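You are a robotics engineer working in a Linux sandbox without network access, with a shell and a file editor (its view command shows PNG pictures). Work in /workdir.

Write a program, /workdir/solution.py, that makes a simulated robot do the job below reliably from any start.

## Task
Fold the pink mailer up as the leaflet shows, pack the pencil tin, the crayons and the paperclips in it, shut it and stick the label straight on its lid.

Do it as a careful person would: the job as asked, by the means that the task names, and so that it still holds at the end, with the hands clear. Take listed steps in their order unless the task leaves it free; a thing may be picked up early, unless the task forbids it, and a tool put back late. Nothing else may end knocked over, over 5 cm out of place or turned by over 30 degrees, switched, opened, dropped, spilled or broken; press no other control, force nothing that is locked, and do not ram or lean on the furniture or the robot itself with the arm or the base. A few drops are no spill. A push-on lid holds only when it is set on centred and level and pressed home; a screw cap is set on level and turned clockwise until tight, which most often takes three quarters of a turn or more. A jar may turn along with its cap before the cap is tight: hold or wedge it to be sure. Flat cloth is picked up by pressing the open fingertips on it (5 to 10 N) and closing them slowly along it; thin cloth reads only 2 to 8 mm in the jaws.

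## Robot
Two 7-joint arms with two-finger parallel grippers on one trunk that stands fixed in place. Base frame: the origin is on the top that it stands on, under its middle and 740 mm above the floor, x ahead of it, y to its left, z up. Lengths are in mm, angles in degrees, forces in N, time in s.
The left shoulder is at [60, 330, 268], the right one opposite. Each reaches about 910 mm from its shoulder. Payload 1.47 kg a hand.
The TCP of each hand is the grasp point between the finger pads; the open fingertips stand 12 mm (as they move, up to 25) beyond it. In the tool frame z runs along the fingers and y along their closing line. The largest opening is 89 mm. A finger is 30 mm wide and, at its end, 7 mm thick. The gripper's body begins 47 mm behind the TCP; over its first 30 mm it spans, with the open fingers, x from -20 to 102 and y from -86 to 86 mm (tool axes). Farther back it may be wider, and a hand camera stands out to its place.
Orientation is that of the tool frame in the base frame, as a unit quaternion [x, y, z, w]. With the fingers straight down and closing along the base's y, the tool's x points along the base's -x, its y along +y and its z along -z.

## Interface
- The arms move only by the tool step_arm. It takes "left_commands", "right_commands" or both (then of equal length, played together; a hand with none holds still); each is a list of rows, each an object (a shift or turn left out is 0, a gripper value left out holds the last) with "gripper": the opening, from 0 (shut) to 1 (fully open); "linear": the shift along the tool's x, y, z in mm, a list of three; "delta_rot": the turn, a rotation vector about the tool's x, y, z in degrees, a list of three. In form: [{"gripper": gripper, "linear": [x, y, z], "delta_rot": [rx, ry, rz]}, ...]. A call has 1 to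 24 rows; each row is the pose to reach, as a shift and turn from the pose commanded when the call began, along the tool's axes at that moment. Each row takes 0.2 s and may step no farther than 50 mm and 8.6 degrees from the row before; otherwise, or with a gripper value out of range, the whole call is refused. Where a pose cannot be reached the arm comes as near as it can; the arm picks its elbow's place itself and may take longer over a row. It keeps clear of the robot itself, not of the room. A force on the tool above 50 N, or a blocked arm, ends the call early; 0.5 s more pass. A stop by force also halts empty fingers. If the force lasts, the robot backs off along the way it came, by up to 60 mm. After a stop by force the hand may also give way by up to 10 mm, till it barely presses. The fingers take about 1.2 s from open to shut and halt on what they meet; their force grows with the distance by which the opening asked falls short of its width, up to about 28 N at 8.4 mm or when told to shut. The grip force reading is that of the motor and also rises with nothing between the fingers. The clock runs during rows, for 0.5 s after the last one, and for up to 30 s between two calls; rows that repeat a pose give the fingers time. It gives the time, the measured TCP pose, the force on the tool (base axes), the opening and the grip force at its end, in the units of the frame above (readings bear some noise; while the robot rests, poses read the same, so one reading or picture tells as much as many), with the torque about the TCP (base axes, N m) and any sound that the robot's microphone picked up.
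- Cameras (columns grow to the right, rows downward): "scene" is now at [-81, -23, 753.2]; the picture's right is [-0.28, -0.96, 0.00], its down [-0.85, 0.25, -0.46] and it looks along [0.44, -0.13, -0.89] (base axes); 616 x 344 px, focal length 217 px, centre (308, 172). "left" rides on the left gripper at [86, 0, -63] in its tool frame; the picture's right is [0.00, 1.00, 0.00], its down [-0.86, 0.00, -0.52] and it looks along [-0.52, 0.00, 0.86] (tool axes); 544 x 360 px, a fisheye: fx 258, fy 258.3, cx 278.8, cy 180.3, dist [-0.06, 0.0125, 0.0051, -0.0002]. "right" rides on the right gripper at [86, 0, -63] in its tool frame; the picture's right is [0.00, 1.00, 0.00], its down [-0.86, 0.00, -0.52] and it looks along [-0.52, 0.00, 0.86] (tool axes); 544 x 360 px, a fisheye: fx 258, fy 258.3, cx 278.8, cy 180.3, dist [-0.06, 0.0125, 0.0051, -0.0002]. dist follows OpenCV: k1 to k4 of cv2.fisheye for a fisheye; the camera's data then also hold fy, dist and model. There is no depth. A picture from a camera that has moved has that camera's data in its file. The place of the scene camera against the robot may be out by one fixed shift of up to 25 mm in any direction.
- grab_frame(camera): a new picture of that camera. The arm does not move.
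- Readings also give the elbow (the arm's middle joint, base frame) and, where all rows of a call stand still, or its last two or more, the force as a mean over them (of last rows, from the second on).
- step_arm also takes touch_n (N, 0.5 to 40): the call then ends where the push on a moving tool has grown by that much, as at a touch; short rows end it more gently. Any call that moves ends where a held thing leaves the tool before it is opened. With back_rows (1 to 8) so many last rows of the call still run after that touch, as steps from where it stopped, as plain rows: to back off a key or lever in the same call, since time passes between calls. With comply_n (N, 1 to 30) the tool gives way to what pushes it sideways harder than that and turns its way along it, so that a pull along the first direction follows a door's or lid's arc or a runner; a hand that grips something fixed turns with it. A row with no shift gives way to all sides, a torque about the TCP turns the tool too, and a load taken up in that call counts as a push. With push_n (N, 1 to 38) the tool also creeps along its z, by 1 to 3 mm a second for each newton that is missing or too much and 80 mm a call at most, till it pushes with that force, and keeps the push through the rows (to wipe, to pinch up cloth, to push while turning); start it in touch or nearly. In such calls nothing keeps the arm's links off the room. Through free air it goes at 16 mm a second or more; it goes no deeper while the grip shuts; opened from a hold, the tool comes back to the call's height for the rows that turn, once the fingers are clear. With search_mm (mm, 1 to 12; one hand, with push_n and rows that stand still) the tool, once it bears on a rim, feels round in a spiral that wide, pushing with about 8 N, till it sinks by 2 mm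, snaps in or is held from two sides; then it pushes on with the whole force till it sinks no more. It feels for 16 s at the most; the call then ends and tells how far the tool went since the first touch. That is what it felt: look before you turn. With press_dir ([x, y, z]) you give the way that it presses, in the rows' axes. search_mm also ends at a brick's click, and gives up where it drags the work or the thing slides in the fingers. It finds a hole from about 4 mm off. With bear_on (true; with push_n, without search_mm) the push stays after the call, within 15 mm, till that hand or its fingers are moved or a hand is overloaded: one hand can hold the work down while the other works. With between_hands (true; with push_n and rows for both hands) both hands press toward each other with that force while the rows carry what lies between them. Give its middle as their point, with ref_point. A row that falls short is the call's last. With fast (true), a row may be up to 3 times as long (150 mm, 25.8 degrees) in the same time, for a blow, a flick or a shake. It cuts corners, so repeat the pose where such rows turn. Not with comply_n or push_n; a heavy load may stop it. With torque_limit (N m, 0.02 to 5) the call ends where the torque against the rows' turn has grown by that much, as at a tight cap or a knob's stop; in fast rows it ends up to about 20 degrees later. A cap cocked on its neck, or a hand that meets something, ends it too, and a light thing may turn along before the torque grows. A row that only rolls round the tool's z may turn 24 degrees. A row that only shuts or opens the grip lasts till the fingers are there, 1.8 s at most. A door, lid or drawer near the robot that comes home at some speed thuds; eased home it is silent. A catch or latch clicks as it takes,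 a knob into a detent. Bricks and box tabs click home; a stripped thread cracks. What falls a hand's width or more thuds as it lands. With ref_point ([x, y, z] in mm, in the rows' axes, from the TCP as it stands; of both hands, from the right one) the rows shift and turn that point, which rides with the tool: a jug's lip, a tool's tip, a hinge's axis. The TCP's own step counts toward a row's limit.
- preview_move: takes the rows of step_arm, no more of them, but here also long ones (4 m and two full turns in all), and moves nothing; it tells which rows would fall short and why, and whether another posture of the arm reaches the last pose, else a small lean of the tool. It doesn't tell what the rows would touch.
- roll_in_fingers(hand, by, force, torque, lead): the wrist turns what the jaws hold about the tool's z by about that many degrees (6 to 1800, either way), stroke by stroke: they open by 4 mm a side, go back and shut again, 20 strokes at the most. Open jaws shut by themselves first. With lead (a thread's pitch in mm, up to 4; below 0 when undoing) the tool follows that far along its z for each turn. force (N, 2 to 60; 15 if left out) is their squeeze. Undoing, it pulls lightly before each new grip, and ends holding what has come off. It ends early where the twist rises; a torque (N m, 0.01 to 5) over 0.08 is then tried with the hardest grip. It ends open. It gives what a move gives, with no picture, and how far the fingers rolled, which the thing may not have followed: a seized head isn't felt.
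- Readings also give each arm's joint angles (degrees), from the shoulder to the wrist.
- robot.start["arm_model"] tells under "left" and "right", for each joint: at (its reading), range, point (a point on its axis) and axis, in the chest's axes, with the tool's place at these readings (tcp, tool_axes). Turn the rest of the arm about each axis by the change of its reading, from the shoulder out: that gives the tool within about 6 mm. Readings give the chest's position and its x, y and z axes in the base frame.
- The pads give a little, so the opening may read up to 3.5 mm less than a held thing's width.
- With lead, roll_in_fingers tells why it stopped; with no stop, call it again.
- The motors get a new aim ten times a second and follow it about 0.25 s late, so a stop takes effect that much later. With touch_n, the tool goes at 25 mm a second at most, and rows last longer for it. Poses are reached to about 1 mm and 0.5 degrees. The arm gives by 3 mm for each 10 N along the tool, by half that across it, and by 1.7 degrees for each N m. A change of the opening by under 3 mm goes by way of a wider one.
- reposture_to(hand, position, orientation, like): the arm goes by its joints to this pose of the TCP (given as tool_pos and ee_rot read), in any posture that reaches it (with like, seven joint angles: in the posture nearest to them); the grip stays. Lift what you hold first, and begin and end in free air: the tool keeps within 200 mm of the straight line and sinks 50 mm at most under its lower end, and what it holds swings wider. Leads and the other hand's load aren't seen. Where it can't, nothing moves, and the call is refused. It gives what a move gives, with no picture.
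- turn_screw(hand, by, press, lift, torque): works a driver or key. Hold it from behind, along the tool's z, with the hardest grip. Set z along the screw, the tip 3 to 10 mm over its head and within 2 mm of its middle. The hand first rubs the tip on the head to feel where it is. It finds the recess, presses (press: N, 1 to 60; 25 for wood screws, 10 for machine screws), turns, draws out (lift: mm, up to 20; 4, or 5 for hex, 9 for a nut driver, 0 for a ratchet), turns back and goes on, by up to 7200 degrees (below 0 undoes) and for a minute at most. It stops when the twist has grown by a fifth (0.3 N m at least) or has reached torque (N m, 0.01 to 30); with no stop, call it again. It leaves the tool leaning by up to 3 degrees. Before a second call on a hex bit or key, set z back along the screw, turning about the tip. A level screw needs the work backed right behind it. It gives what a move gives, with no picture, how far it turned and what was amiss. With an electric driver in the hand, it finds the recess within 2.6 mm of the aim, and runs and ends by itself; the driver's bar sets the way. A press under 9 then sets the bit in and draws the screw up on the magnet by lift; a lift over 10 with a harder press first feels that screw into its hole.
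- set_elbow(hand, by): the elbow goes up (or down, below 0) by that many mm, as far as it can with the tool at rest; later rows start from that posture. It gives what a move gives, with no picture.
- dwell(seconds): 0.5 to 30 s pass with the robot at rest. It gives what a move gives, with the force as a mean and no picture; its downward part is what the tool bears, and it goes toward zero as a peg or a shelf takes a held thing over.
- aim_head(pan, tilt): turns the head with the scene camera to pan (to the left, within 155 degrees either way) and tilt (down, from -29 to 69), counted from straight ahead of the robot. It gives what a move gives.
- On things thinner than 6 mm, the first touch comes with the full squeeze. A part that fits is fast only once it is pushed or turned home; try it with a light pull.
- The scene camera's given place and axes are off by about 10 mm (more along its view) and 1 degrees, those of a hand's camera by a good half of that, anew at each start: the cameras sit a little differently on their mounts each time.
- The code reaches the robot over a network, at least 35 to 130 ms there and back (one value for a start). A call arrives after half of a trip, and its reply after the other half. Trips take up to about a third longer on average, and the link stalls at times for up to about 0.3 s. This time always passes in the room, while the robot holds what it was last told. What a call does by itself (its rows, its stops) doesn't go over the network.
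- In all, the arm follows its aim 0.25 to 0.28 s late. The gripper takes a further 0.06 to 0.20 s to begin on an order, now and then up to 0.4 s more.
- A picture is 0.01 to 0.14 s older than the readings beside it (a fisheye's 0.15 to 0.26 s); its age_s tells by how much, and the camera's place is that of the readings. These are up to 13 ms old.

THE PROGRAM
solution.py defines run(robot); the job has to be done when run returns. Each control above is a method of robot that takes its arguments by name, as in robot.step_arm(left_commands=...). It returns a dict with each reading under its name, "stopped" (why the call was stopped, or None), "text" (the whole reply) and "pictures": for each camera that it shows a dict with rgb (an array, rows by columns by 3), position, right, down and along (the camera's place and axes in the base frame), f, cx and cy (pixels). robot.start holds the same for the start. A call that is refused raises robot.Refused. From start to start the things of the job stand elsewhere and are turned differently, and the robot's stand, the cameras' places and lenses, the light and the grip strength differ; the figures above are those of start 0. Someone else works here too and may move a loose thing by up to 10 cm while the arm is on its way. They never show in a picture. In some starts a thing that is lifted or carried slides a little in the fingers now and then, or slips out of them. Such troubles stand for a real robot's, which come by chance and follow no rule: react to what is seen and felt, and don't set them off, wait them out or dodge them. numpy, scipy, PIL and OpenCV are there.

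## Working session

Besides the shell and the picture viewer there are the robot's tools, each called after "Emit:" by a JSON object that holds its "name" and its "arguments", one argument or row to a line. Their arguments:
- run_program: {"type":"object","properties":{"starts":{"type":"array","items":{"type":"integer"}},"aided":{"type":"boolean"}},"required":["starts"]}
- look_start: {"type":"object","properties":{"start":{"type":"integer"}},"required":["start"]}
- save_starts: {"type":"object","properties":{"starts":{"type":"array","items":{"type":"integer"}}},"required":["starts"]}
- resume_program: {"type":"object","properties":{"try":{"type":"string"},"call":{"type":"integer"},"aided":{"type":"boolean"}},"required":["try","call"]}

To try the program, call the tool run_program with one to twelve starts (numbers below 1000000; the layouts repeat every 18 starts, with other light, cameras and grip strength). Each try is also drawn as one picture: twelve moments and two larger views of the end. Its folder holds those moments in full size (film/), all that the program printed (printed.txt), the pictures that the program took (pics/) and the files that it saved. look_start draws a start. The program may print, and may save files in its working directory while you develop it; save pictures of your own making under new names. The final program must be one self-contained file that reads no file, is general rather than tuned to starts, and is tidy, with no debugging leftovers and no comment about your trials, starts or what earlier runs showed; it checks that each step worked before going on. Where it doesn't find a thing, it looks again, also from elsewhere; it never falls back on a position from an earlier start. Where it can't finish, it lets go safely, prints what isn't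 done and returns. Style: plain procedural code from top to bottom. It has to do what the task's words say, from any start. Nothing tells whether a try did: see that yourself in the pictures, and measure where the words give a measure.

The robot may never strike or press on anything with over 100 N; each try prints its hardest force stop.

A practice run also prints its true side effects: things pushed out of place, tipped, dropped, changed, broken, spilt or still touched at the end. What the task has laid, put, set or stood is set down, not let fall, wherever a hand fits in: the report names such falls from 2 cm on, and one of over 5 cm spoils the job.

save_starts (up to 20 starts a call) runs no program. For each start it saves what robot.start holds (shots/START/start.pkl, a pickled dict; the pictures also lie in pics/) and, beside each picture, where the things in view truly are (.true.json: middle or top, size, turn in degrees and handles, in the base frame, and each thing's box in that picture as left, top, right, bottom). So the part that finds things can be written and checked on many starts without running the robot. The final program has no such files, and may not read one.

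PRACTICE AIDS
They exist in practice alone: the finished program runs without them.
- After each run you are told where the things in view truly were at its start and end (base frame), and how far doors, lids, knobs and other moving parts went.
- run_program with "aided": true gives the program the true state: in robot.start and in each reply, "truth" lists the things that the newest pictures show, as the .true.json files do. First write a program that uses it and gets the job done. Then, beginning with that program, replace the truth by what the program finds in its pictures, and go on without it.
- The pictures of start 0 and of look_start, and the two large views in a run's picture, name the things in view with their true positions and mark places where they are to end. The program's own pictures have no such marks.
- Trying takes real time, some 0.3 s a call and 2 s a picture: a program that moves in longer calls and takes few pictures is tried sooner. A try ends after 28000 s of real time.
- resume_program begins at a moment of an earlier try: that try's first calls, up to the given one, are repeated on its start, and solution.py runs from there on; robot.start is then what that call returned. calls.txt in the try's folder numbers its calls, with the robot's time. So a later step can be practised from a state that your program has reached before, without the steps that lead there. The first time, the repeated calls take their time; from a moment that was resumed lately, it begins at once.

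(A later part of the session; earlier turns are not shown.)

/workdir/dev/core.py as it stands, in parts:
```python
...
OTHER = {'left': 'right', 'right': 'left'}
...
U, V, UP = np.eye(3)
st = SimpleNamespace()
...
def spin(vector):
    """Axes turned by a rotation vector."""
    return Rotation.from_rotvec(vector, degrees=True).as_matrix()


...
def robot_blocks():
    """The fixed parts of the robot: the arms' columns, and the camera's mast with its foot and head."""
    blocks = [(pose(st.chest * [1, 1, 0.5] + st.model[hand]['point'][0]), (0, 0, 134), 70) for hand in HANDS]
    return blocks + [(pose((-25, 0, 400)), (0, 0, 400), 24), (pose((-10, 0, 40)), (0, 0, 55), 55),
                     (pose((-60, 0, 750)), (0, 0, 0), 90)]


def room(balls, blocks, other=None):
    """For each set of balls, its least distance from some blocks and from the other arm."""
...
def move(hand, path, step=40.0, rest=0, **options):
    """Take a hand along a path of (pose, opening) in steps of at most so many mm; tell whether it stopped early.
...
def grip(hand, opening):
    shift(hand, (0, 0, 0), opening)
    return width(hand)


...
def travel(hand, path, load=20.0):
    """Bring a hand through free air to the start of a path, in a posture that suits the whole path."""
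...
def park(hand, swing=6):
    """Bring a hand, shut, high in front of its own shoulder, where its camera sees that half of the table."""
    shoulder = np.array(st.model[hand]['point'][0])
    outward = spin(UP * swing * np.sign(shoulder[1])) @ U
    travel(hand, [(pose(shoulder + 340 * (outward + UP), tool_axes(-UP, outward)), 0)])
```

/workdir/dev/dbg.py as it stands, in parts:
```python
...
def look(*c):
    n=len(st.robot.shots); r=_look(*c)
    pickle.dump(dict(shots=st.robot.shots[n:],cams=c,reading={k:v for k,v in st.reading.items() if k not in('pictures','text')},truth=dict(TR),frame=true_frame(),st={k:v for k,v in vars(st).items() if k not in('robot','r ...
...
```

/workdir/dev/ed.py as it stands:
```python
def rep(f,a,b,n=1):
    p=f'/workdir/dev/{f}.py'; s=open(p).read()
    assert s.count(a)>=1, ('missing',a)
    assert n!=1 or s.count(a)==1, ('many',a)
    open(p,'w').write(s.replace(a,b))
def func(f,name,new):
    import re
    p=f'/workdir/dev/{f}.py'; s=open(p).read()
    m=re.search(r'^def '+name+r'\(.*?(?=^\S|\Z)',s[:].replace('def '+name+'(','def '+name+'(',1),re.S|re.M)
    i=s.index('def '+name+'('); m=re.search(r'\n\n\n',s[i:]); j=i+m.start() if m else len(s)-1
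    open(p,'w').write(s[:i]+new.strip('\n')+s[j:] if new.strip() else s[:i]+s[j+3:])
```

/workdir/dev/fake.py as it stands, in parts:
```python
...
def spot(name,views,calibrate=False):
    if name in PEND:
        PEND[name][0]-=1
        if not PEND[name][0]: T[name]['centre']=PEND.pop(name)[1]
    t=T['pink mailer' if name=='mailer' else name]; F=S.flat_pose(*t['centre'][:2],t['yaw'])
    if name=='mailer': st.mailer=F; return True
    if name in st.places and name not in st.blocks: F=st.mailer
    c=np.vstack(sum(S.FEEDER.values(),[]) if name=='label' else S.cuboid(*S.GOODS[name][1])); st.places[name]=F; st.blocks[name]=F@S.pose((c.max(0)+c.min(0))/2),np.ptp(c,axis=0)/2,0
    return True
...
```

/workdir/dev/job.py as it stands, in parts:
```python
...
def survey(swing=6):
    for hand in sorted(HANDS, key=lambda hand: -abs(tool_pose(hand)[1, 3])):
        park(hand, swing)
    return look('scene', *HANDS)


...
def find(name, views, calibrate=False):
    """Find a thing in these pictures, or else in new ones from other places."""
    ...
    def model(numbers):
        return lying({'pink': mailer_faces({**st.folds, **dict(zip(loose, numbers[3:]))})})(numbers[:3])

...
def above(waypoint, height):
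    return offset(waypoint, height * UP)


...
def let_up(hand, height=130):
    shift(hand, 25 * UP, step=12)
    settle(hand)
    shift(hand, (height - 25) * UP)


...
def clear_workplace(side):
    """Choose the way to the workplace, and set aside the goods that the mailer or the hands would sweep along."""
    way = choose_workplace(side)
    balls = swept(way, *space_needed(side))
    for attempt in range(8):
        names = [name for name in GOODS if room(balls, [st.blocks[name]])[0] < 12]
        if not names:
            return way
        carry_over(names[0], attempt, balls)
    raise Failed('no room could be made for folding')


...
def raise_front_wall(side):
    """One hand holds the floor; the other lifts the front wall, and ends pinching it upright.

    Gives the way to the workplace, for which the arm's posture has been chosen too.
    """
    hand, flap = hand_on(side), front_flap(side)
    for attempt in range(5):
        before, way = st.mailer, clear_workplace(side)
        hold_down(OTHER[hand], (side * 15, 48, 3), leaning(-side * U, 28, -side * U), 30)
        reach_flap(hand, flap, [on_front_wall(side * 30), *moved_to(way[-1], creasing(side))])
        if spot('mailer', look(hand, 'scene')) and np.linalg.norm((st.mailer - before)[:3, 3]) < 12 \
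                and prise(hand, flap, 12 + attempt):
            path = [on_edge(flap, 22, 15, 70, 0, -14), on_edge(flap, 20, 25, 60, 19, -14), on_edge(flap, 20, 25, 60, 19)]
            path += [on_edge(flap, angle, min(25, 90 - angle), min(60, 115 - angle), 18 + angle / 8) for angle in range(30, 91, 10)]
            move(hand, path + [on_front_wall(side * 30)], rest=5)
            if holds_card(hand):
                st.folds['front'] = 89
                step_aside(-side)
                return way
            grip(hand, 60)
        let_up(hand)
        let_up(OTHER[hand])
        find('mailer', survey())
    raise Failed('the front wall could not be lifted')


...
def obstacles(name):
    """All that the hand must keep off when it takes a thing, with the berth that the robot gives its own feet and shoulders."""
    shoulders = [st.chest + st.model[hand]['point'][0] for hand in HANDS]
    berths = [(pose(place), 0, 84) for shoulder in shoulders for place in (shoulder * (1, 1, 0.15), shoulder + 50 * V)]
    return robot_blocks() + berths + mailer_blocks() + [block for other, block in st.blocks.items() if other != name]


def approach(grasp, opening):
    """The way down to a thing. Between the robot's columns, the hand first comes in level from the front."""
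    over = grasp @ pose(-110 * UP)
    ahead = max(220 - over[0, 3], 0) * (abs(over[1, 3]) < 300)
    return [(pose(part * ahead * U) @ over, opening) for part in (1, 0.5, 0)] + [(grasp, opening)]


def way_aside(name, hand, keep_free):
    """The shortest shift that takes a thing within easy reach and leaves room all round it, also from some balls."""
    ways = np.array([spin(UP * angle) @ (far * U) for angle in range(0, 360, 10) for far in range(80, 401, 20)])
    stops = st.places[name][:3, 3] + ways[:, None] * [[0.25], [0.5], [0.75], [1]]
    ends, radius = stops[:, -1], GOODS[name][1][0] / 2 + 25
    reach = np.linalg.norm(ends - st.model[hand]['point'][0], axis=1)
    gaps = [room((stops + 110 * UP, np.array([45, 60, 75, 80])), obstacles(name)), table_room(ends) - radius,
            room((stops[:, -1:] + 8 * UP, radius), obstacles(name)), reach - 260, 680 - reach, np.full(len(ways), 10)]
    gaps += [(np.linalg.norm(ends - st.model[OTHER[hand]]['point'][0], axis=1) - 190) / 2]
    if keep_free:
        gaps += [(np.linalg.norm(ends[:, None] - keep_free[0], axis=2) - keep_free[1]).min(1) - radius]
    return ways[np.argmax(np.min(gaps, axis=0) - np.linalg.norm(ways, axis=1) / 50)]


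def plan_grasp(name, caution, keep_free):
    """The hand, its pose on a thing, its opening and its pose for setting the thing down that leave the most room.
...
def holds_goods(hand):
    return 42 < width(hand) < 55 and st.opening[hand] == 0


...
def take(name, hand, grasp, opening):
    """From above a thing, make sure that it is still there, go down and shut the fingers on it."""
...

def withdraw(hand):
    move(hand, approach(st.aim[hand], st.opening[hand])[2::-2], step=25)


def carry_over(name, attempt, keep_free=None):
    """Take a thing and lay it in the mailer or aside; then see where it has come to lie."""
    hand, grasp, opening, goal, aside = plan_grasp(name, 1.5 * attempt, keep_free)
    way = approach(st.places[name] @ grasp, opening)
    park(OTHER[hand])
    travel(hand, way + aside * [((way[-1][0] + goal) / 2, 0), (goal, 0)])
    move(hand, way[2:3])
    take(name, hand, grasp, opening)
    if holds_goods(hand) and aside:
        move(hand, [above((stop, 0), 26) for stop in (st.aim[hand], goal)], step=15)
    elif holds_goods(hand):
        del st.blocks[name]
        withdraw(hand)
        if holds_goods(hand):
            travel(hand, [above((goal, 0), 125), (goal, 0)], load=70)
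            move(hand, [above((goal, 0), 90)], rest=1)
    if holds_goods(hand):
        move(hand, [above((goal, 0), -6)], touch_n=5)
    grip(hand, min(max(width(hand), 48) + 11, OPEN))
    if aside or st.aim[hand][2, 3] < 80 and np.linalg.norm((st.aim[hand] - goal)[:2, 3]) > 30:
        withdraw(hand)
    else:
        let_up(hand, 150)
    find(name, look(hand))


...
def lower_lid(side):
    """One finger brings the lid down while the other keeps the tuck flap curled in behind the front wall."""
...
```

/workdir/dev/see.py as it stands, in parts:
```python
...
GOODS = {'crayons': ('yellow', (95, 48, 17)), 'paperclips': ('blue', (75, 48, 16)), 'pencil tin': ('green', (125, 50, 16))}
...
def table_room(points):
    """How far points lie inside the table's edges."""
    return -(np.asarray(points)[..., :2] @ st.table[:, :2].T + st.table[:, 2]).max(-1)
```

```bash
cd /workdir && python - <<'E'
import sys; sys.path.insert(0,'/workdir/dev')
from ed import *
func('job','way_aside','''
def way_aside(name, hand, keep_free):
    """A short shift that takes a thing within easy reach and leaves room all round it, also from some balls."""
    ways = np.array([spin(UP * angle) @ (far * U) for angle in range(0, 360, 10) for far in range(80, 401, 20)])
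    stops = st.places[name][:3, 3] + ways[:, None] * [[0.25], [0.5], [0.75], [1]]
    ends, radius = stops[:, -1], GOODS[name][1][0] / 2 + 30
    reach = np.linalg.norm(ends - st.model[hand]['point'][0], axis=1)
    gaps = [room((stops + 110 * UP, np.array([45, 60, 75, 80])), obstacles(name)), table_room(ends) - radius,
            room((ends[:, None] + 8 * UP, radius), obstacles(name)), room((ends[:, None], 140), robot_blocks()) / 3,
            reach - 260, 680 - reach]
    if keep_free:
        gaps += [(np.linalg.norm(ends[:, None] - keep_free[0], axis=2) - keep_free[1]).min(1) - radius]
    return ways[np.argmax(np.minimum(gaps, 0).sum(0) - np.linalg.norm(ways, axis=1) / 20)]
''')
func('job','carry_over','''
def carry_over(name, attempt, keep_free=None):
    """Take a thing and lay it in the mailer or aside; then see where it has come to lie."""
    hand, grasp, opening, goal, aside = plan_grasp(name, 1.5 * attempt, keep_free)
    way = approach(st.places[name] @ grasp, opening)
    park(OTHER[hand])
    travel(hand, way + aside * [((way[-1][0] + goal) / 2, 0), (goal, 0)])
    move(hand, way[2:3])
    take(name, hand, grasp, opening)
    del st.blocks[name]
    if not holds_goods(hand):
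        grip(hand, opening)
    if holds_goods(hand) and aside:
        move(hand, [above((stop, 0), 26) for stop in (st.aim[hand], goal)], step=15)
    else:
        move(hand, [(stop, st.opening[hand]) for stop, _ in way[2::-2]], step=25)
    if holds_goods(hand) and not aside:
        travel(hand, [above((goal, 0), 125), (goal, 0)], load=70)
        move(hand, [above((goal, 0), 90)], rest=1)
    if holds_goods(hand):
        move(hand, [above((goal, 0), -6)], touch_n=5)
        grip(hand, 59)
        let_up(hand, 150)
    find(name, look(hand))
''')
func('job','withdraw','')
rep('job',"        carry_over(names[0], attempt, balls)\n","        carry_over(names[0], attempt, balls)\n        find('mailer', survey())\n")
rep('job',"        before, way = st.mailer, clear_workplace(side)\n","        way = clear_workplace(side)\n        before = st.mailer\n")
E
./b core see job dbg; ./f 0 3 7 9 10 13 | sed -E 's/ (miss|robot|arm)@break_long[^ ]*//g; s/ box@lower_lid[^ ]*//; s/plan_peeling \([^)]*\)//; s/ fold_ears[^ ]*//g' | cut -c1-420
```

```text
22:20:50
0 choose_workplace -1 380,-115,95 gap39 ASIDEpapr[ 276. -480.] carry_over:1380R=25f  | robot@crease_back_wall:1146L=11 | end 683 real 52 cpu 52
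3 choose_workplace 1 380,160,90 gap68 ASIDEcral[ 258. -219.] ASIDEpenl[-101. -180.]  | | end 683 real 47 cpu 46
7 choose_workplace 1 396,115,90 gap11 ASIDEpenl[ 139. -130.]  | | end 712 real 44 cpu 43
9 choose_workplace 1 396,100,95 gap-8 ASIDEcral[ 313. -298.] ASIDEcral[ 282. -277.] ASIDEcral[ 282. -277.] ASIDEcral[ 282. -277.] ASIDEcral[ 282. -277.] ASIDEcral[ 282. -277.] ASIDEcral[ 282. -277.] ASIDEcral[ 282. -277.] |  | Stopped: no room could be made for folding. Not done: folding the mailer, packing it, shutting it, sticking the label on. end 114 real 23 cpu 23
10 choose_workplace 1 380,160,90 gap-8 ASIDEcrar[ 295. -446.] ASIDEcrar[-158.  184.] ASIDEcrar[-158.  184.] ASIDEcrar[-158.  184.] ASIDEcrar[-158.  184.] ASIDEcrar[-158.  184.] ASIDEcrar[-158.  184.] ASIDEcrar[-158.  184.] |  | Stopped: no room could be made for folding. Not done: folding the mailer, packing it, shutting it, sticking the label on. end 118 real 50 cpu 50
13 choose_workplace 1 380,160,90 gap-8 ASIDEpapl[ 153. -126.] ASIDEpapl[ 162. -131.] ASIDEpapl[ 162. -131.] ASIDEpapl[ 162. -131.] ASIDEpapr[-122.  188.] ASIDEpapr[-122.  188.] ASIDEpapr[-122.  188.] ASIDEpapr[-122.  188.] |  | Stopped: no room could be made for folding. Not done: folding the mailer, packing it, shutting it, sticking the label on. end 116 real 32 cpu 31
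```

```bash
cd /workdir && python - <<'E'
import sys; sys.path.insert(0,'/workdir/dev')
from ed import *
rep('job',"            reach - 260, 680 - reach]","            reach - 260, 680 - reach, ends[:, 0] - 200]")
rep('fake',"        if not PEND[name][0]: T[name]['centre']=PEND.pop(name)[1]\n","        if not PEND[name][0]: T[name]['centre']=PEND.pop(name)[1]; st.blocks[name]=0\n")
E
cat > f <<'E'
#!/bin/bash
cd /workdir; echo "$@" | tr ' ' '\n' | OMP_NUM_THREADS=1 OPENBLAS_NUM_THREADS=1 xargs -P2 -n1 python dev/fake.py 2>&1 | sort -n | sed -E 's/ (miss|robot|arm)@break_long[^ ]*//g; s/ box@lower_lid[^ ]*//; s/plan_peeling \([^)]*\)//; s/ real .*//'
E
./b core see job dbg; ./f 3 7 9 10 13 12 | sed -E 's/ fold_ears[^ ]*//g' | cut -c1-420
```

```text
22:23:04
3 choose_workplace 1 380,160,90 gap68 ASIDEcral[ 258. -219.]  | | end 703
7 choose_workplace 1 396,115,90 gap11 ASIDEpenl[ 200. -170.]  | | end 727
9 choose_workplace 1 396,100,95 gap-8 ASIDEcral[ 313. -298.]  | arm@hold_down<break_long_creases:1105R=8 miss@leave_front_wall:936L=-699 miss@leave_front_wall:937L=-694 miss@hold_down<hold_flap:902L=-640 robot@carry_over:1391L=4 | end 723
10 choose_workplace 1 380,160,90 gap-8 ASIDEcrar[ 295. -446.] carry_over:1380R=16  | box@carry_over:1391R=-1 | end 712
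12 choose_workplace 1 380,160,90 gap16 ASIDEpenr[ 207. -106.] carry_over:1380R=9  | robot@carry_over:1387R=1 | end 706
13 choose_workplace 1 380,160,90 gap-8 ASIDEpapl[ 265. -314.] hold_down<raise_front_wall:1076R=25f reach_flap<raise_front_wall:1077L=14 ASIDEpenl[ 232. -206.]  | arm@park<fold_mailer:1256R=8 | end 733
```

Emit:
{"name": "run_program", "arguments": {
  "starts": [7,14,41,37,38,42,45,46,48,49,52,53],
  "aided": true
}}

```text
start 7: the program ran to its end; ended at 907 s after 517 calls; force stops 0; side effects: none; picture: runs/062_start7/film.png
truly, at the start (base frame, mm): pink mailer middle [249.0, 146.0, 2.0], turned 114.0 degrees; pencil tin middle [62.0, -194.0, 8.0], turned -100.0 degrees; pink mailer inside top [245.0, 144.0, 3.0], turned 114.0 degrees; crayons middle [336.0, -204.0, 9.0], turned -23.0 degrees; paperclips middle [225.0, -166.0, 8.0], turned 109.0 degrees; label middle [155.0, 480.0, 75.0], turned 77.0 degrees; pink mailer left inner wall middle [341.0, -61.0, 2.0], turned to 0.0 degrees (shut 90.0, open 0.0); pink mailer left wall top middle [325.0, -25.0, 2.0], turned to 0.0 degrees (shut 90.0, open 0.0); pink mailer left front ear middle [395.0, 65.0, 2.0], turned to -0.0 degrees (shut 90.0, open 0.0); pink mailer left outer wall middle [308.0, 13.0, 2.0], turned to -0.0 degrees (shut 90.0, open 0.0); pink mailer right front ear middle [286.0, 309.0, 2.0], turned to -0.0 degrees (shut 90.0, open 0.0); pink mailer left back ear middle [212.0, -17.0, 2.0], turned to 0.0 degrees (shut 90.0, open 0.0); pink mailer front wall middle [341.0, 187.0, 2.0], turned to 0.0 degrees (shut 90.0, open 0.0); pink mailer right outer wall middle [189.0, 279.0, 2.0], turned to -0.0 degrees (shut 90.0, open 0.0); pink mailer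 right wall top middle [172.0, 317.0, 2.0], turned to 0.0 degrees (shut 90.0, open 0.0); pink mailer right inner wall middle [156.0, 353.0, 2.0], turned to 0.0 degrees (shut 90.0, open 0.0)
truly, at the end (base frame, mm): label middle [362.0, 60.0, 76.0], turned 94.0 degrees; pink mailer right wall top middle [355.0, 155.0, 77.0], turned to 84.3 degrees (shut 90.0, open 0.0); pink mailer right outer wall middle [355.0, 158.0, 39.0], turned to 89.7 degrees (shut 90.0, open 0.0); pink mailer right inner wall middle [355.0, 151.0, 40.0], turned to 95.1 degrees (shut 90.0, open 0.0); pink mailer right lid wing middle [355.0, 143.0, 46.0], turned to 98.6 degrees (shut 90.0, open 0.0); pink mailer left wall top middle [368.0, -55.0, 77.0], turned to 82.8 degrees (shut 90.0, open 0.0); pink mailer lid middle [362.0, 50.0, 74.0], turned to 91.1 degrees (shut 90.0, open 0.0); label feeder middle [123.0, 487.0, 38.0], turned 77.0 degrees; pink mailer left outer wall middle [369.0, -58.0, 39.0], turned to 89.7 degrees (shut 90.0, open 0.0); pink mailer front wall middle [426.0, 54.0, 39.0], turned to 89.2 degrees (shut 90.0, open 0.0); pink mailer tuck flap middle [423.0, 54.0, 38.0], turned to 88.6 degrees (shut 90.0, open 0.0); pink mailer left inner wall middle [368.0, -51.0, 40.0], turned to 96.6 degrees (shut 90.0, open 0.0)
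truly, parts that move: pink mailer left inner wall turns from 90 (shut) to 0 (open) degrees: 0 at the start, 0 to 99.2 on the way, 96.6 at the end; pink mailer left wall top turns from 90 (shut) to 0 (open) degrees: 0 at the start, 0 to 82.8 on the way, 82.8 at the end; pink mailer left front ear turns from 90 (shut) to 0 (open) degrees: -0 at the start, -5.4 to 147.3 on the way, 89.6 at the end; pink mailer left outer wall turns from 90 (shut) to 0 (open) degrees: -0 at the start, -0.1 to 90.3 on the way, 89.7 at the end; pink mailer right front ear turns from 90 (shut) to 0 (open) degrees: -0 at the start, -5.4 to 147.9 on the way, 89.6 at the end; pink mailer left back ear turns from 90 (shut) to 0 (open) degrees: 0 at the start, -72.9 to 164.4 on the way, 89.6 at the end; pink mailer front wall turns from 90 (shut) to 0 (open) degrees: 0 at the start, 0 to 138.4 on the way, 89.2 at the end; pink mailer right outer wall turns from 90 (shut) to 0 (open) degrees: -0 at the start, -0.1 to 90.4 on the way, 89.7 at the end
The mailer is folded, packed, shut and labelled.

start 14: the program ran to its end; ended at 856 s after 474 calls; force stops 0; side effects: none; picture: runs/062_start14/film.png
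truly, at the start (base frame, mm): pink mailer middle [277.0, -150.0, 2.0], turned 108.0 degrees; pencil tin middle [93.0, -507.0, 8.0], turned 59.0 degrees; pink mailer inside top [273.0, -151.0, 3.0], turned 108.0 degrees; crayons middle [209.0, -488.0, 9.0], turned -61.0 degrees; paperclips middle [311.0, -505.0, 8.0], turned 16.0 degrees; label middle [94.0, 139.0, 75.0], turned 76.0 degrees; pink mailer front wall middle [373.0, -118.0, 2.0], turned to 0.0 degrees (shut 90.0, open 0.0); pink mailer right front ear middle [330.0, 8.0, 2.0], turned to -0.0 degrees (shut 90.0, open 0.0); pink mailer left front ear middle [414.0, -246.0, 2.0], turned to -0.0 degrees (shut 90.0, open 0.0); pink mailer right outer wall middle [231.0, -11.0, 2.0], turned to -0.0 degrees (shut 90.0, open 0.0); pink mailer right wall top middle [218.0, 28.0, 2.0], turned to 0.0 degrees (shut 90.0, open 0.0); pink mailer right inner wall middle [206.0, 66.0, 2.0], turned to 0.0 degrees (shut 90.0, open 0.0); pink mailer left outer wall middle [322.0, -289.0, 2.0], turned to -0.0 degrees (shut 90.0, open 0.0)
truly, at the end (base frame, mm): label middle [361.0, -36.0, 76.0], turned 85.0 degrees; pink mailer left wall top middle [353.0, -155.0, 77.0], turned to 89.6 degrees (shut 90.0, open 0.0); pink mailer left outer wall middle [353.0, -158.0, 39.0], turned to 89.6 degrees (shut 90.0, open 0.0); pink mailer left lid wing middle [353.0, -142.0, 46.0], turned to 98.5 degrees (shut 90.0, open 0.0); pink mailer left inner wall middle [353.0, -151.0, 40.0], turned to 89.9 degrees (shut 90.0, open 0.0); pink mailer right wall top middle [368.0, 55.0, 77.0], turned to 81.9 degrees (shut 90.0, open 0.0); pink mailer lid middle [360.0, -50.0, 74.0], turned to 91.1 degrees (shut 90.0, open 0.0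); pink mailer right outer wall middle [369.0, 58.0, 39.0], turned to 89.7 degrees (shut 90.0, open 0.0); pink mailer front wall middle [425.0, -55.0, 39.0], turned to 89.2 degrees (shut 90.0, open 0.0); pink mailer tuck flap middle [422.0, -54.0, 38.0], turned to 88.6 degrees (shut 90.0, open 0.0); pink mailer right inner wall middle [368.0, 51.0, 41.0], turned to 97.5 degrees (shut 90.0, open 0.0)
truly, parts that move: pink mailer front wall turns from 90 (shut) to 0 (open) degrees: 0 at the start, 0 to 138.6 on the way, 89.2 at the end; pink mailer right front ear turns from 90 (shut) to 0 (open) degrees: -0 at the start, -5.7 to 148.4 on the way, 89.6 at the end; pink mailer left front ear turns from 90 (shut) to 0 (open) degrees: -0 at the start, -5.7 to 148.5 on the way, 89.6 at the end; pink mailer right outer wall turns from 90 (shut) to 0 (open) degrees: -0 at the start, -0.2 to 90.3 on the way, 89.7 at the end; pink mailer right wall top turns from 90 (shut) to 0 (open) degrees: 0 at the start, 0 to 81.9 on the way, 81.9 at the end; pink mailer right inner wall turns from 90 (shut) to 0 (open) degrees: 0 at the start, 0 to 99 on the way, 97.5 at the end; pink mailer left outer wall turns from 90 (shut) to 0 (open) degrees: -0 at the start, -0.1 to 90.3 on the way, 89.6 at the end; pink mailer left inner wall turns from 90 (shut) to 0 (open) degrees: 0 at the start, 0 to 108.7 on the way, 89.9 at the end
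The mailer is folded, packed, shut and labelled.

start 41: the program ran to its end; ended at 891 s after 494 calls; force stops 0; side effects: none; picture: runs/062_start41/film.png
truly, at the start (base frame, mm): pink mailer middle [254.0, -134.0, 2.0], turned 70.0 degrees; pencil tin middle [139.0, -573.0, 8.0], turned 62.0 degrees; pink mailer inside top [251.0, -133.0, 3.0], turned 70.0 degrees; crayons middle [323.0, -484.0, 9.0], turned 84.0 degrees; paperclips middle [324.0, -381.0, 8.0], turned 1.0 degrees; label middle [282.0, 275.0, 75.0], turned 103.0 degrees; pink mailer right front ear middle [394.0, -42.0, 2.0], turned to -0.0 degrees (shut 90.0, open 0.0); pink mailer front wall middle [350.0, -168.0, 2.0], turned to 0.0 degrees (shut 90.0, open 0.0); pink mailer right outer wall middle [304.0, 3.0, 2.0], turned to -0.0 degrees (shut 90.0, open 0.0); pink mailer right wall top middle [318.0, 42.0, 2.0], turned to 0.0 degrees (shut 90.0, open 0.0); pink mailer right inner wall middle [332.0, 80.0, 2.0], turned to 0.0 degrees (shut 90.0, open 0.0); pink mailer right back ear middle [206.0, 26.0, 2.0], turned to 0.0 degrees (shut 90.0, open 0.0); pink mailer left front ear middle [303.0, -294.0, 2.0], turned to -0.0 degrees (shut 90.0, open 0.0); pink mailer back wall middle [159.0, -99.0, 2.0], turned to -0.0 degrees (shut 90.0, open 0.0); pink mailer left outer wall middle [205.0, -271.0, 2.0], turned to -0.0 degrees (shut 90.0, open 0.0); pink mailer left wall top middle [191.0, -310.0, 2.0], turned to 0.0 degrees (shut 90.0, open 0.0)
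truly, at the end (base frame, mm): label middle [366.0, -33.0, 76.0], turned 85.0 degrees; pink mailer left wall top middle [357.0, -153.0, 77.0], turned to 86.1 degrees (shut 90.0, open 0.0); label feeder middle [250.0, 268.0, 38.0], turned 103.0 degrees; pink mailer left outer wall middle [357.0, -156.0, 39.0], turned to 89.7 degrees (shut 90.0, open 0.0); pink mailer left inner wall middle [357.0, -149.0, 40.0], turned to 93.4 degrees (shut 90.0, open 0.0); pink mailer left lid wing middle [357.0, -140.0, 46.0], turned to 100.6 degrees (shut 90.0, open 0.0); pink mailer right wall top middle [375.0, 57.0, 77.0], turned to 86.9 degrees (shut 90.0, open 0.0); pink mailer lid middle [366.0, -48.0, 74.0], turned to 91.1 degrees (shut 90.0, open 0.0); pink mailer right outer wall middle [375.0, 60.0, 39.0], turned to 89.6 degrees (shut 90.0, open 0.0); pink mailer right inner wall middle [374.0, 53.0, 40.0], turned to 92.5 degrees (shut 90.0, open 0.0); pink mailer front wall middle [430.0, -54.0, 39.0], turned to 89.2 degrees (shut 90.0, open 0.0); pink mailer tuck flap middle [427.0, -53.0, 38.0], turned to 88.6 degrees (shut 90.0, open 0.0)
truly, parts that move: pink mailer right front ear turns from 90 (shut) to 0 (open) degrees: -0 at the start, -5.5 to 149 on the way, 89.6 at the end; pink mailer front wall turns from 90 (shut) to 0 (open) degrees: 0 at the start, 0 to 138.4 on the way, 89.2 at the end; pink mailer right outer wall turns from 90 (shut) to 0 (open) degrees: -0 at the start, -0.1 to 90.3 on the way, 89.6 at the end; pink mailer right wall top turns from 90 (shut) to 0 (open) degrees: 0 at the start, 0 to 87 on the way, 86.9 at the end; pink mailer right inner wall turns from 90 (shut) to 0 (open) degrees: 0 at the start, 0 to 108.3 on the way, 92.5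 at the end; pink mailer right back ear turns from 90 (shut) to 0 (open) degrees: 0 at the start, -72 to 153.6 on the way, 89.6 at the end; pink mailer left front ear turns from 90 (shut) to 0 (open) degrees: -0 at the start, -5.5 to 151.5 on the way, 89.6 at the end; pink mailer back wall turns from 90 (shut) to 0 (open) degrees: -0 at the start, -0 to 160.3 on the way, 91 at the end
The mailer is folded, packed, shut and labelled.

start 37: the program ran to its end; ended at 819 s after 461 calls; force stops 0; side effects: none; picture: runs/062_start37/film.png
truly, at the start (base frame, mm): pink mailer middle [244.0, -110.0, 2.0], turned 92.0 degrees; pencil tin middle [252.0, -567.0, 8.0], turned 101.0 degrees; pink mailer inside top [240.0, -110.0, 3.0], turned 92.0 degrees; crayons middle [196.0, -428.0, 9.0], turned -13.0 degrees; paperclips middle [354.0, -405.0, 8.0], turned -129.0 degrees; label middle [89.0, 185.0, 75.0], turned 112.0 degrees; pink mailer right front ear middle [341.0, 27.0, 2.0], turned to -0.0 degrees (shut 90.0, open 0.0); pink mailer front wall middle [346.0, -107.0, 2.0], turned to 0.0 degrees (shut 90.0, open 0.0); pink mailer right outer wall middle [240.0, 36.0, 2.0], turned to -0.0 degrees (shut 90.0, open 0.0); pink mailer right wall top middle [239.0, 77.0, 2.0], turned to 0.0 degrees (shut 90.0, open 0.0); pink mailer left front ear middle [349.0, -241.0, 2.0], turned to -0.0 degrees (shut 90.0, open 0.0); pink mailer right inner wall middle [238.0, 117.0, 2.0], turned to 0.0 degrees (shut 90.0, open 0.0); pink mailer right back ear middle [140.0, 21.0, 2.0], turned to 0.0 degrees (shut 90.0, open 0.0); pink mailer left outer wall middle [249.0, -256.0, 2.0], turned to -0.0 degrees (shut 90.0, open 0.0)
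truly, at the end (base frame, mm): pink mailer middle [360.0, -51.0, 2.0], turned 86.0 degrees; pencil tin middle [372.0, -48.0, 28.0], turned -94.0 degrees; pink mailer inside top [356.0, -50.0, 3.0], turned 86.0 degrees; paperclips middle [357.0, -84.0, 11.0], turned 176.0 degrees; label middle [89.0, 185.0, 75.0], turned 112.0 degrees; pink mailer tuck flap middle [428.0, -56.0, 138.0], turned to 59.8 degrees (shut 90.0, open 0.0); pink mailer right lid wing middle [371.0, 42.0, 92.0], turned to 97.4 degrees (shut 90.0, open 0.0); pink mailer right wall top middle [368.0, 54.0, 77.0], turned to 82.6 degrees (shut 90.0, open 0.0); pink mailer lid middle [347.0, -50.0, 114.0], turned to 52.0 degrees (shut 90.0, open 0.0); pink mailer right outer wall middle [368.0, 57.0, 39.0], turned to 89.7 degrees (shut 90.0, open 0.0); pink mailer front wall middle [423.0, -56.0, 39.0], turned to 90.7 degrees (shut 90.0, open 0.0); pink mailer left lid wing middle [357.0, -144.0, 92.0], turned to 97.3 degrees (shut 90.0, open 0.0); pink mailer back wall middle [296.0, -46.0, 39.0], turned to 91.0 degrees (shut 90.0, open 0.0); pink mailer left wall top middle [351.0, -156.0, 77.0], turned to 88.7 degrees (shut 90.0, open 0.0)
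truly, parts that move: pink mailer right front ear turns from 90 (shut) to 0 (open) degrees: -0 at the start, -5.7 to 149.1 on the way, 89.6 at the end; pink mailer front wall turns from 90 (shut) to 0 (open) degrees: 0 at the start, 0 to 138.6 on the way, 90.7 at the end; pink mailer right outer wall turns from 90 (shut) to 0 (open) degrees: -0 at the start, -0.1 to 90.3 on the way, 89.7 at the end; pink mailer right wall top turns from 90 (shut) to 0 (open) degrees: 0 at the start, 0 to 82.6 on the way, 82.6 at the end; pink mailer left front ear turns from 90 (shut) to 0 (open) degrees: -0 at the start, -5.7 to 153 on the way, 89.6 at the end; pink mailer right inner wall turns from 90 (shut) to 0 (open) degrees: 0 at the start, 0 to 99 on the way, 96.8 at the end; pink mailer right back ear turns from 90 (shut) to 0 (open) degrees: 0 at the start, -74.8 to 158.8 on the way, 89.6 at the end; pink mailer left outer wall turns from 90 (shut) to 0 (open) degrees: -0 at the start, -0.1 to 90.3 on the way, 89.6 at the end
Stopped: the lid did not go home. Not done: shutting it, sticking the label on.

start 38: the program ran to its end; ended at 856 s after 468 calls; force stops 0; side effects: none; picture: runs/062_start38/film.png
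truly, at the start (base frame, mm): pink mailer middle [222.0, -81.0, 2.0], turned 50.0 degrees; pencil tin middle [71.0, -530.0, 8.0], turned 173.0 degrees; pink mailer inside top [219.0, -78.0, 3.0], turned 50.0 degrees; crayons middle [251.0, -451.0, 9.0], turned -173.0 degrees; paperclips middle [204.0, -609.0, 8.0], turned 130.0 degrees; label middle [300.0, 310.0, 75.0], turned 116.0 degrees; pink mailer right front ear middle [384.0, -42.0, 2.0], turned to -0.0 degrees (shut 90.0, open 0.0); pink mailer right wall top middle [341.0, 63.0, 2.0], turned to 0.0 degrees (shut 90.0, open 0.0); pink mailer right outer wall middle [315.0, 32.0, 2.0], turned to -0.0 degrees (shut 90.0, open 0.0); pink mailer right inner wall middle [366.0, 94.0, 2.0], turned to 0.0 degrees (shut 90.0, open 0.0); pink mailer front wall middle [300.0, -145.0, 2.0], turned to 0.0 degrees (shut 90.0, open 0.0); pink mailer right back ear middle [230.0, 86.0, 2.0], turned to 0.0 degrees (shut 90.0, open 0.0); pink mailer left front ear middle [213.0, -248.0, 2.0], turned to -0.0 degrees (shut 90.0, open 0.0); pink mailer back wall middle [143.0, -16.0, 2.0], turned to -0.0 degrees (shut 90.0, open 0.0); pink mailer left outer wall middle [129.0, -193.0, 2.0], turned to -0.0 degrees (shut 90.0, open 0.0)
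truly, at the end (base frame, mm): label middle [361.0, -37.0, 76.0], turned 85.0 degrees; label feeder middle [271.0, 296.0, 38.0], turned 116.0 degrees; pink mailer left wall top middle [352.0, -155.0, 77.0], turned to 90.3 degrees (shut 90.0, open 0.0); pink mailer left front ear middle [391.0, -158.0, 40.0], turned to 89.5 degrees (shut 90.0, open 0.0); pink mailer left outer wall middle [352.0, -159.0, 39.0], turned to 89.6 degrees (shut 90.0, open 0.0); pink mailer left lid wing middle [352.0, -142.0, 46.0], turned to 99.7 degrees (shut 90.0, open 0.0); pink mailer left inner wall middle [353.0, -151.0, 40.0], turned to 89.1 degrees (shut 90.0, open 0.0); pink mailer right wall top middle [369.0, 55.0, 77.0], turned to 87.1 degrees (shut 90.0, open 0.0); pink mailer lid middle [360.0, -50.0, 74.0], turned to 91.1 degrees (shut 90.0, open 0.0); pink mailer right outer wall middle [369.0, 58.0, 39.0], turned to 89.6 degrees (shut 90.0, open 0.0); pink mailer front wall middle [428.0, -56.0, 39.0], turned to 84.6 degrees (shut 90.0, open 0.0); pink mailer tuck flap middle [422.0, -55.0, 38.0], turned to 88.5 degrees (shut 90.0, open 0.0); pink mailer right front ear middle [407.0, 51.0, 40.0], turned to 89.5 degrees (shut 90.0, open 0.0); pink mailer right inner wall middle [368.0, 51.0, 40.0], turned to 92.3 degrees (shut 90.0, open 0.0)
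truly, parts that move: pink mailer right front ear turns from 90 (shut) to 0 (open) degrees: -0 at the start, -6.1 to 148.2 on the way, 89.5 at the end; pink mailer right wall top turns from 90 (shut) to 0 (open) degrees: 0 at the start, 0 to 87.3 on the way, 87.1 at the end; pink mailer right outer wall turns from 90 (shut) to 0 (open) degrees: -0 at the start, -0.1 to 90.4 on the way, 89.6 at the end; pink mailer right inner wall turns from 90 (shut) to 0 (open) degrees: 0 at the start, 0 to 106.8 on the way, 92.3 at the end; pink mailer front wall turns from 90 (shut) to 0 (open) degrees: 0 at the start, 0 to 138.9 on the way, 84.6 at the end; pink mailer right back ear turns from 90 (shut) to 0 (open) degrees: 0 at the start, -73.8 to 158.6 on the way, 89.6 at the end; pink mailer left front ear turns from 90 (shut) to 0 (open) degrees: -0 at the start, -6.1 to 149.6 on the way, 89.5 at the end; pink mailer back wall turns from 90 (shut) to 0 (open) degrees: -0 at the start, -0 to 160.9 on the way, 91 at the end
The mailer is folded, packed, shut and labelled.

start 42: the program ran to its end; ended at 968 s after 542 calls; force stops 0; side effects: none; picture: runs/062_start42/film.png
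truly, at the start (base frame, mm): pink mailer middle [263.0, 188.0, 2.0], turned 101.0 degrees; pencil tin middle [33.0, -186.0, 8.0], turned 92.0 degrees; pink mailer inside top [259.0, 188.0, 3.0], turned 101.0 degrees; crayons middle [182.0, -149.0, 9.0], turned 87.0 degrees; paperclips middle [282.0, -192.0, 8.0], turned 26.0 degrees; label middle [106.0, 563.0, 75.0], turned 121.0 degrees; pink mailer left front ear middle [387.0, 77.0, 2.0], turned to -0.0 degrees (shut 90.0, open 0.0); pink mailer left inner wall middle [307.0, -34.0, 2.0], turned to 0.0 degrees (shut 90.0, open 0.0); pink mailer left wall top middle [300.0, 5.0, 2.0], turned to 0.0 degrees (shut 90.0, open 0.0); pink mailer left outer wall middle [292.0, 45.0, 2.0], turned to -0.0 degrees (shut 90.0, open 0.0); pink mailer right front ear middle [335.0, 339.0, 2.0], turned to -0.0 degrees (shut 90.0, open 0.0); pink mailer right inner wall middle [218.0, 411.0, 2.0], turned to 0.0 degrees (shut 90.0, open 0.0); pink mailer right wall top middle [226.0, 372.0, 2.0], turned to 0.0 degrees (shut 90.0, open 0.0); pink mailer front wall middle [362.0, 208.0, 2.0], turned to 0.0 degrees (shut 90.0, open 0.0); pink mailer right outer wall middle [234.0, 331.0, 2.0], turned to -0.0 degrees (shut 90.0, open 0.0); pink mailer left back ear middle [191.0, 37.0, 2.0], turned to 0.0 degrees (shut 90.0, open 0.0)
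truly, at the end (base frame, mm): label middle [358.0, 62.0, 76.0], turned 94.0 degrees; pink mailer right wall top middle [351.0, 156.0, 77.0], turned to 82.2 degrees (shut 90.0, open 0.0); pink mailer right outer wall middle [351.0, 159.0, 39.0], turned to 89.7 degrees (shut 90.0, open 0.0); pink mailer right inner wall middle [351.0, 152.0, 40.0], turned to 97.2 degrees (shut 90.0, open 0.0); pink mailer right lid wing middle [351.0, 143.0, 46.0], turned to 99.5 degrees (shut 90.0, open 0.0); pink mailer left wall top middle [368.0, -54.0, 77.0], turned to 86.8 degrees (shut 90.0, open 0.0); pink mailer lid middle [359.0, 51.0, 74.0], turned to 91.1 degrees (shut 90.0, open 0.0); pink mailer left outer wall middle [368.0, -57.0, 39.0], turned to 89.6 degrees (shut 90.0, open 0.0); pink mailer front wall middle [424.0, 56.0, 39.0], turned to 89.2 degrees (shut 90.0, open 0.0); pink mailer tuck flap middle [421.0, 56.0, 38.0], turned to 88.6 degrees (shut 90.0, open 0.0); pink mailer left inner wall middle [368.0, -50.0, 40.0], turned to 92.6 degrees (shut 90.0, open 0.0)
truly, parts that move: pink mailer left front ear turns from 90 (shut) to 0 (open) degrees: -0 at the start, -6.4 to 147.9 on the way, 89.6 at the end; pink mailer left inner wall turns from 90 (shut) to 0 (open) degrees: 0 at the start, 0 to 109.1 on the way, 92.6 at the end; pink mailer left wall top turns from 90 (shut) to 0 (open) degrees: 0 at the start, 0 to 99.4 on the way, 86.8 at the end; pink mailer left outer wall turns from 90 (shut) to 0 (open) degrees: -0 at the start, -0.1 to 90.3 on the way, 89.6 at the end; pink mailer right front ear turns from 90 (shut) to 0 (open) degrees: -0 at the start, -6.4 to 148.2 on the way, 89.6 at the end; pink mailer right inner wall turns from 90 (shut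) to 0 (open) degrees: 0 at the start, 0 to 98.9 on the way, 97.2 at the end; pink mailer right wall top turns from 90 (shut) to 0 (open) degrees: 0 at the start, 0 to 99.5 on the way, 82.2 at the end; pink mailer front wall turns from 90 (shut) to 0 (open) degrees: 0 at the start, 0 to 139 on the way, 89.2 at the end
The mailer is folded, packed, shut and labelled.

start 45: the program ran to its end; ended at 975 s after 543 calls; force stops 0; side effects: none; picture: runs/062_start45/film.png
truly, at the start (base frame, mm): pink mailer middle [282.0, 83.0, 2.0], turned 78.0 degrees; pencil tin middle [202.0, -346.0, 8.0], turned 119.0 degrees; pink mailer inside top [278.0, 84.0, 3.0], turned 78.0 degrees; crayons middle [340.0, -223.0, 9.0], turned -81.0 degrees; paperclips middle [69.0, -139.0, 8.0], turned -79.0 degrees; label middle [287.0, 498.0, 75.0], turned 128.0 degrees; pink mailer left front ear middle [351.0, -69.0, 2.0], turned to -0.0 degrees (shut 90.0, open 0.0); pink mailer right front ear middle [408.0, 193.0, 2.0], turned to -0.0 degrees (shut 90.0, open 0.0); pink mailer front wall middle [380.0, 62.0, 2.0], turned to 0.0 degrees (shut 90.0, open 0.0); pink mailer right outer wall middle [312.0, 226.0, 2.0], turned to -0.0 degrees (shut 90.0, open 0.0); pink mailer left wall top middle [242.0, -99.0, 2.0], turned to 0.0 degrees (shut 90.0, open 0.0); pink mailer left inner wall middle [233.0, -139.0, 2.0], turned to 0.0 degrees (shut 90.0, open 0.0); pink mailer right wall top middle [321.0, 266.0, 2.0], turned to 0.0 degrees (shut 90.0, open 0.0); pink mailer left outer wall middle [251.0, -59.0, 2.0], turned to -0.0 degrees (shut 90.0, open 0.0); pink mailer right inner wall middle [330.0, 305.0, 2.0], turned to 0.0 degrees (shut 90.0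, open 0.0); pink mailer right back ear middle [212.0, 235.0, 2.0], turned to 0.0 degrees (shut 90.0, open 0.0)
truly, at the end (base frame, mm): label middle [360.0, 60.0, 76.0], turned 94.0 degrees; pink mailer right wall top middle [355.0, 155.0, 77.0], turned to 89.8 degrees (shut 90.0, open 0.0); label feeder middle [261.0, 477.0, 38.0], turned 128.0 degrees; pink mailer right outer wall middle [355.0, 158.0, 39.0], turned to 89.6 degrees (shut 90.0, open 0.0); pink mailer right inner wall middle [355.0, 151.0, 40.0], turned to 89.6 degrees (shut 90.0, open 0.0); pink mailer right lid wing middle [355.0, 142.0, 46.0], turned to 100.3 degrees (shut 90.0, open 0.0); pink mailer left wall top middle [369.0, -55.0, 77.0], turned to 84.7 degrees (shut 90.0, open 0.0); pink mailer lid middle [362.0, 50.0, 74.0], turned to 91.1 degrees (shut 90.0, open 0.0); pink mailer left outer wall middle [369.0, -58.0, 39.0], turned to 89.7 degrees (shut 90.0, open 0.0); pink mailer front wall middle [426.0, 54.0, 39.0], turned to 89.2 degrees (shut 90.0, open 0.0); pink mailer tuck flap middle [423.0, 54.0, 38.0], turned to 88.6 degrees (shut 90.0, open 0.0); pink mailer left inner wall middle [369.0, -51.0, 40.0], turned to 94.8 degrees (shut 90.0, open 0.0); pink mailer back wall middle [299.0, 46.0, 39.0], turned to 91.0 degrees (shut 90.0, open 0.0)
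truly, parts that move: pink mailer left front ear turns from 90 (shut) to 0 (open) degrees: -0 at the start, -5.1 to 148.3 on the way, 89.6 at the end; pink mailer right front ear turns from 90 (shut) to 0 (open) degrees: -0 at the start, -5.1 to 150.7 on the way, 89.6 at the end; pink mailer front wall turns from 90 (shut) to 0 (open) degrees: 0 at the start, 0 to 138.2 on the way, 89.2 at the end; pink mailer right outer wall turns from 90 (shut) to 0 (open) degrees: -0 at the start, -0.1 to 95.3 on the way, 89.6 at the end; pink mailer left wall top turns from 90 (shut) to 0 (open) degrees: 0 at the start, 0 to 84.7 on the way, 84.7 at the end; pink mailer left inner wall turns from 90 (shut) to 0 (open) degrees: 0 at the start, 0 to 96.4 on the way, 94.8 at the end; pink mailer right wall top turns from 90 (shut) to 0 (open) degrees: 0 at the start, 0 to 99.4 on the way, 89.8 at the end; pink mailer left outer wall turns from 90 (shut) to 0 (open) degrees: -0 at the start, -0.1 to 90.4 on the way, 89.7 at the end
The mailer is folded, packed, shut and labelled.

start 46: the program ran to its end; ended at 942 s after 513 calls; force stops 0; side effects: none; picture: runs/062_start46/film.png
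truly, at the start (base frame, mm): pink mailer middle [242.0, 184.0, 2.0], turned 70.0 degrees; pencil tin middle [25.0, -145.0, 8.0], turned 83.0 degrees; pink mailer inside top [238.0, 186.0, 3.0], turned 70.0 degrees; crayons middle [354.0, -111.0, 9.0], turned 179.0 degrees; paperclips middle [309.0, -245.0, 8.0], turned -60.0 degrees; label middle [207.0, 564.0, 75.0], turned 82.0 degrees; pink mailer right inner wall middle [320.0, 398.0, 2.0], turned to 0.0 degrees (shut 90.0, open 0.0); pink mailer right front ear middle [382.0, 276.0, 2.0], turned to -0.0 degrees (shut 90.0, open 0.0); pink mailer right wall top middle [306.0, 360.0, 2.0], turned to 0.0 degrees (shut 90.0, open 0.0); pink mailer left front ear middle [290.0, 24.0, 2.0], turned to -0.0 degrees (shut 90.0, open 0.0); pink mailer front wall middle [337.0, 150.0, 2.0], turned to 0.0 degrees (shut 90.0, open 0.0); pink mailer right outer wall middle [292.0, 322.0, 2.0], turned to -0.0 degrees (shut 90.0, open 0.0); pink mailer right back ear middle [194.0, 345.0, 2.0], turned to 0.0 degrees (shut 90.0, open 0.0); pink mailer left outer wall middle [192.0, 47.0, 2.0], turned to -0.0 degrees (shut 90.0, open 0.0); label feeder middle [175.0, 568.0, 38.0], turned 82.0 degrees; pink mailer left wall top middle [178.0, 9.0, 2.0], turned to 0.0 degrees (shut 90.0, open 0.0)
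truly, at the end (base frame, mm): label middle [361.0, 62.0, 76.0], turned 94.0 degrees; pink mailer right wall top middle [354.0, 155.0, 77.0], turned to 85.9 degrees (shut 90.0, open 0.0); pink mailer right outer wall middle [354.0, 159.0, 39.0], turned to 89.7 degrees (shut 90.0, open 0.0); pink mailer right inner wall middle [355.0, 152.0, 40.0], turned to 93.5 degrees (shut 90.0, open 0.0); pink mailer right lid wing middle [354.0, 142.0, 46.0], turned to 100.0 degrees (shut 90.0, open 0.0); pink mailer left wall top middle [370.0, -54.0, 77.0], turned to 83.8 degrees (shut 90.0, open 0.0); pink mailer lid middle [362.0, 50.0, 74.0], turned to 91.1 degrees (shut 90.0, open 0.0); label feeder middle [175.0, 568.0, 38.0], turned 82.0 degrees; pink mailer left outer wall middle [370.0, -58.0, 39.0], turned to 89.7 degrees (shut 90.0, open 0.0); pink mailer front wall middle [426.0, 55.0, 39.0], turned to 89.2 degrees (shut 90.0, open 0.0); pink mailer tuck flap middle [423.0, 55.0, 38.0], turned to 88.6 degrees (shut 90.0, open 0.0); pink mailer left inner wall middle [369.0, -51.0, 40.0], turned to 95.6 degrees (shut 90.0, open 0.0); pink mailer back wall middle [299.0, 46.0, 39.0], turned to 91.0 degrees (shut 90.0, open 0.0)
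truly, parts that move: pink mailer right inner wall turns from 90 (shut) to 0 (open) degrees: 0 at the start, 0 to 131.7 on the way, 93.5 at the end; pink mailer right front ear turns from 90 (shut) to 0 (open) degrees: -0 at the start, -5.7 to 147.2 on the way, 89.6 at the end; pink mailer right wall top turns from 90 (shut) to 0 (open) degrees: 0 at the start, 0 to 89 on the way, 85.9 at the end; pink mailer left front ear turns from 90 (shut) to 0 (open) degrees: -0 at the start, -5.7 to 148.4 on the way, 89.6 at the end; pink mailer front wall turns from 90 (shut) to 0 (open) degrees: 0 at the start, 0 to 138.6 on the way, 89.2 at the end; pink mailer right outer wall turns from 90 (shut) to 0 (open) degrees: -0 at the start, -0.1 to 90.4 on the way, 89.7 at the end; pink mailer right back ear turns from 90 (shut) to 0 (open) degrees: 0 at the start, -72.8 to 154.2 on the way, 89.6 at the end; pink mailer left outer wall turns from 90 (shut) to 0 (open) degrees: -0 at the start, -0.1 to 90.3 on the way, 89.7 at the end
The mailer is folded, packed, shut and labelled.

start 48: the program ran to its end; ended at 897 s after 494 calls; force stops 0; side effects: none; picture: runs/062_start48/film.png
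truly, at the start (base frame, mm): pink mailer middle [243.0, 150.0, 2.0], turned 61.0 degrees; pencil tin middle [34.0, -206.0, 8.0], turned 162.0 degrees; pink mailer inside top [239.0, 152.0, 3.0], turned 61.0 degrees; crayons middle [194.0, -182.0, 9.0], turned 3.0 degrees; paperclips middle [346.0, -170.0, 8.0], turned 34.0 degrees; label middle [126.0, 480.0, 75.0], turned 76.0 degrees; pink mailer right inner wall middle [354.0, 348.0, 2.0], turned to 0.0 degrees (shut 90.0, open 0.0); pink mailer right wall top middle [334.0, 313.0, 2.0], turned to 0.0 degrees (shut 90.0, open 0.0); pink mailer left front ear middle [264.0, -16.0, 2.0], turned to -0.0 degrees (shut 90.0, open 0.0); pink mailer right outer wall middle [314.0, 277.0, 2.0], turned to -0.0 degrees (shut 90.0, open 0.0); pink mailer right front ear middle [395.0, 218.0, 2.0], turned to -0.0 degrees (shut 90.0, open 0.0); pink mailer front wall middle [331.0, 100.0, 2.0], turned to 0.0 degrees (shut 90.0, open 0.0); pink mailer right back ear middle [221.0, 316.0, 2.0], turned to 0.0 degrees (shut 90.0, open 0.0); pink mailer left outer wall middle [171.0, 22.0, 2.0], turned to -0.0 degrees (shut 90.0, open 0.0); pink mailer left wall top middle [151.0, -13.0, 2.0], turned to 0.0 degrees (shut 90.0, open 0.0); pink mailer left inner wall middle [131.0, -48.0, 2.0], turned to 0.0 degrees (shut 90.0, open 0.0)
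truly, at the end (base frame, mm): label middle [359.0, 59.0, 76.0], turned 94.0 degrees; pink mailer right wall top middle [352.0, 152.0, 77.0], turned to 88.8 degrees (shut 90.0, open 0.0); pink mailer right outer wall middle [352.0, 156.0, 39.0], turned to 89.6 degrees (shut 90.0, open 0.0); pink mailer right lid wing middle [352.0, 140.0, 46.0], turned to 98.1 degrees (shut 90.0, open 0.0); pink mailer right inner wall middle [353.0, 148.0, 40.0], turned to 90.6 degrees (shut 90.0, open 0.0); pink mailer left wall top middle [370.0, -57.0, 77.0], turned to 86.1 degrees (shut 90.0, open 0.0); pink mailer lid middle [361.0, 47.0, 74.0], turned to 91.1 degrees (shut 90.0, open 0.0); pink mailer left outer wall middle [370.0, -61.0, 39.0], turned to 89.7 degrees (shut 90.0, open 0.0); pink mailer left inner wall middle [370.0, -54.0, 40.0], turned to 93.4 degrees (shut 90.0, open 0.0); pink mailer front wall middle [425.0, 53.0, 39.0], turned to 89.2 degrees (shut 90.0, open 0.0); pink mailer tuck flap middle [422.0, 53.0, 38.0], turned to 88.6 degrees (shut 90.0, open 0.0); label feeder middle [94.0, 488.0, 38.0], turned 76.0 degrees
truly, parts that move: pink mailer right inner wall turns from 90 (shut) to 0 (open) degrees: 0 at the start, 0 to 109 on the way, 90.6 at the end; pink mailer right wall top turns from 90 (shut) to 0 (open) degrees: 0 at the start, 0 to 99.5 on the way, 88.8 at the end; pink mailer left front ear turns from 90 (shut) to 0 (open) degrees: -0 at the start, -6 to 147.1 on the way, 89.6 at the end; pink mailer right outer wall turns from 90 (shut) to 0 (open) degrees: -0 at the start, -0.1 to 92.8 on the way, 89.6 at the end; pink mailer right front ear turns from 90 (shut) to 0 (open) degrees: -0 at the start, -6 to 149.1 on the way, 89.6 at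 the end; pink mailer front wall turns from 90 (shut) to 0 (open) degrees: 0 at the start, 0 to 138.8 on the way, 89.2 at the end; pink mailer right back ear turns from 90 (shut) to 0 (open) degrees: 0 at the start, -73.4 to 157.4 on the way, 89.6 at the end; pink mailer left outer wall turns from 90 (shut) to 0 (open) degrees: -0 at the start, -0.2 to 90.4 on the way, 89.7 at the end
The mailer is folded, packed, shut and labelled.

start 49: the program ran to its end; ended at 947 s after 519 calls; force stops 0; side effects: none; picture: runs/062_start49/film.png
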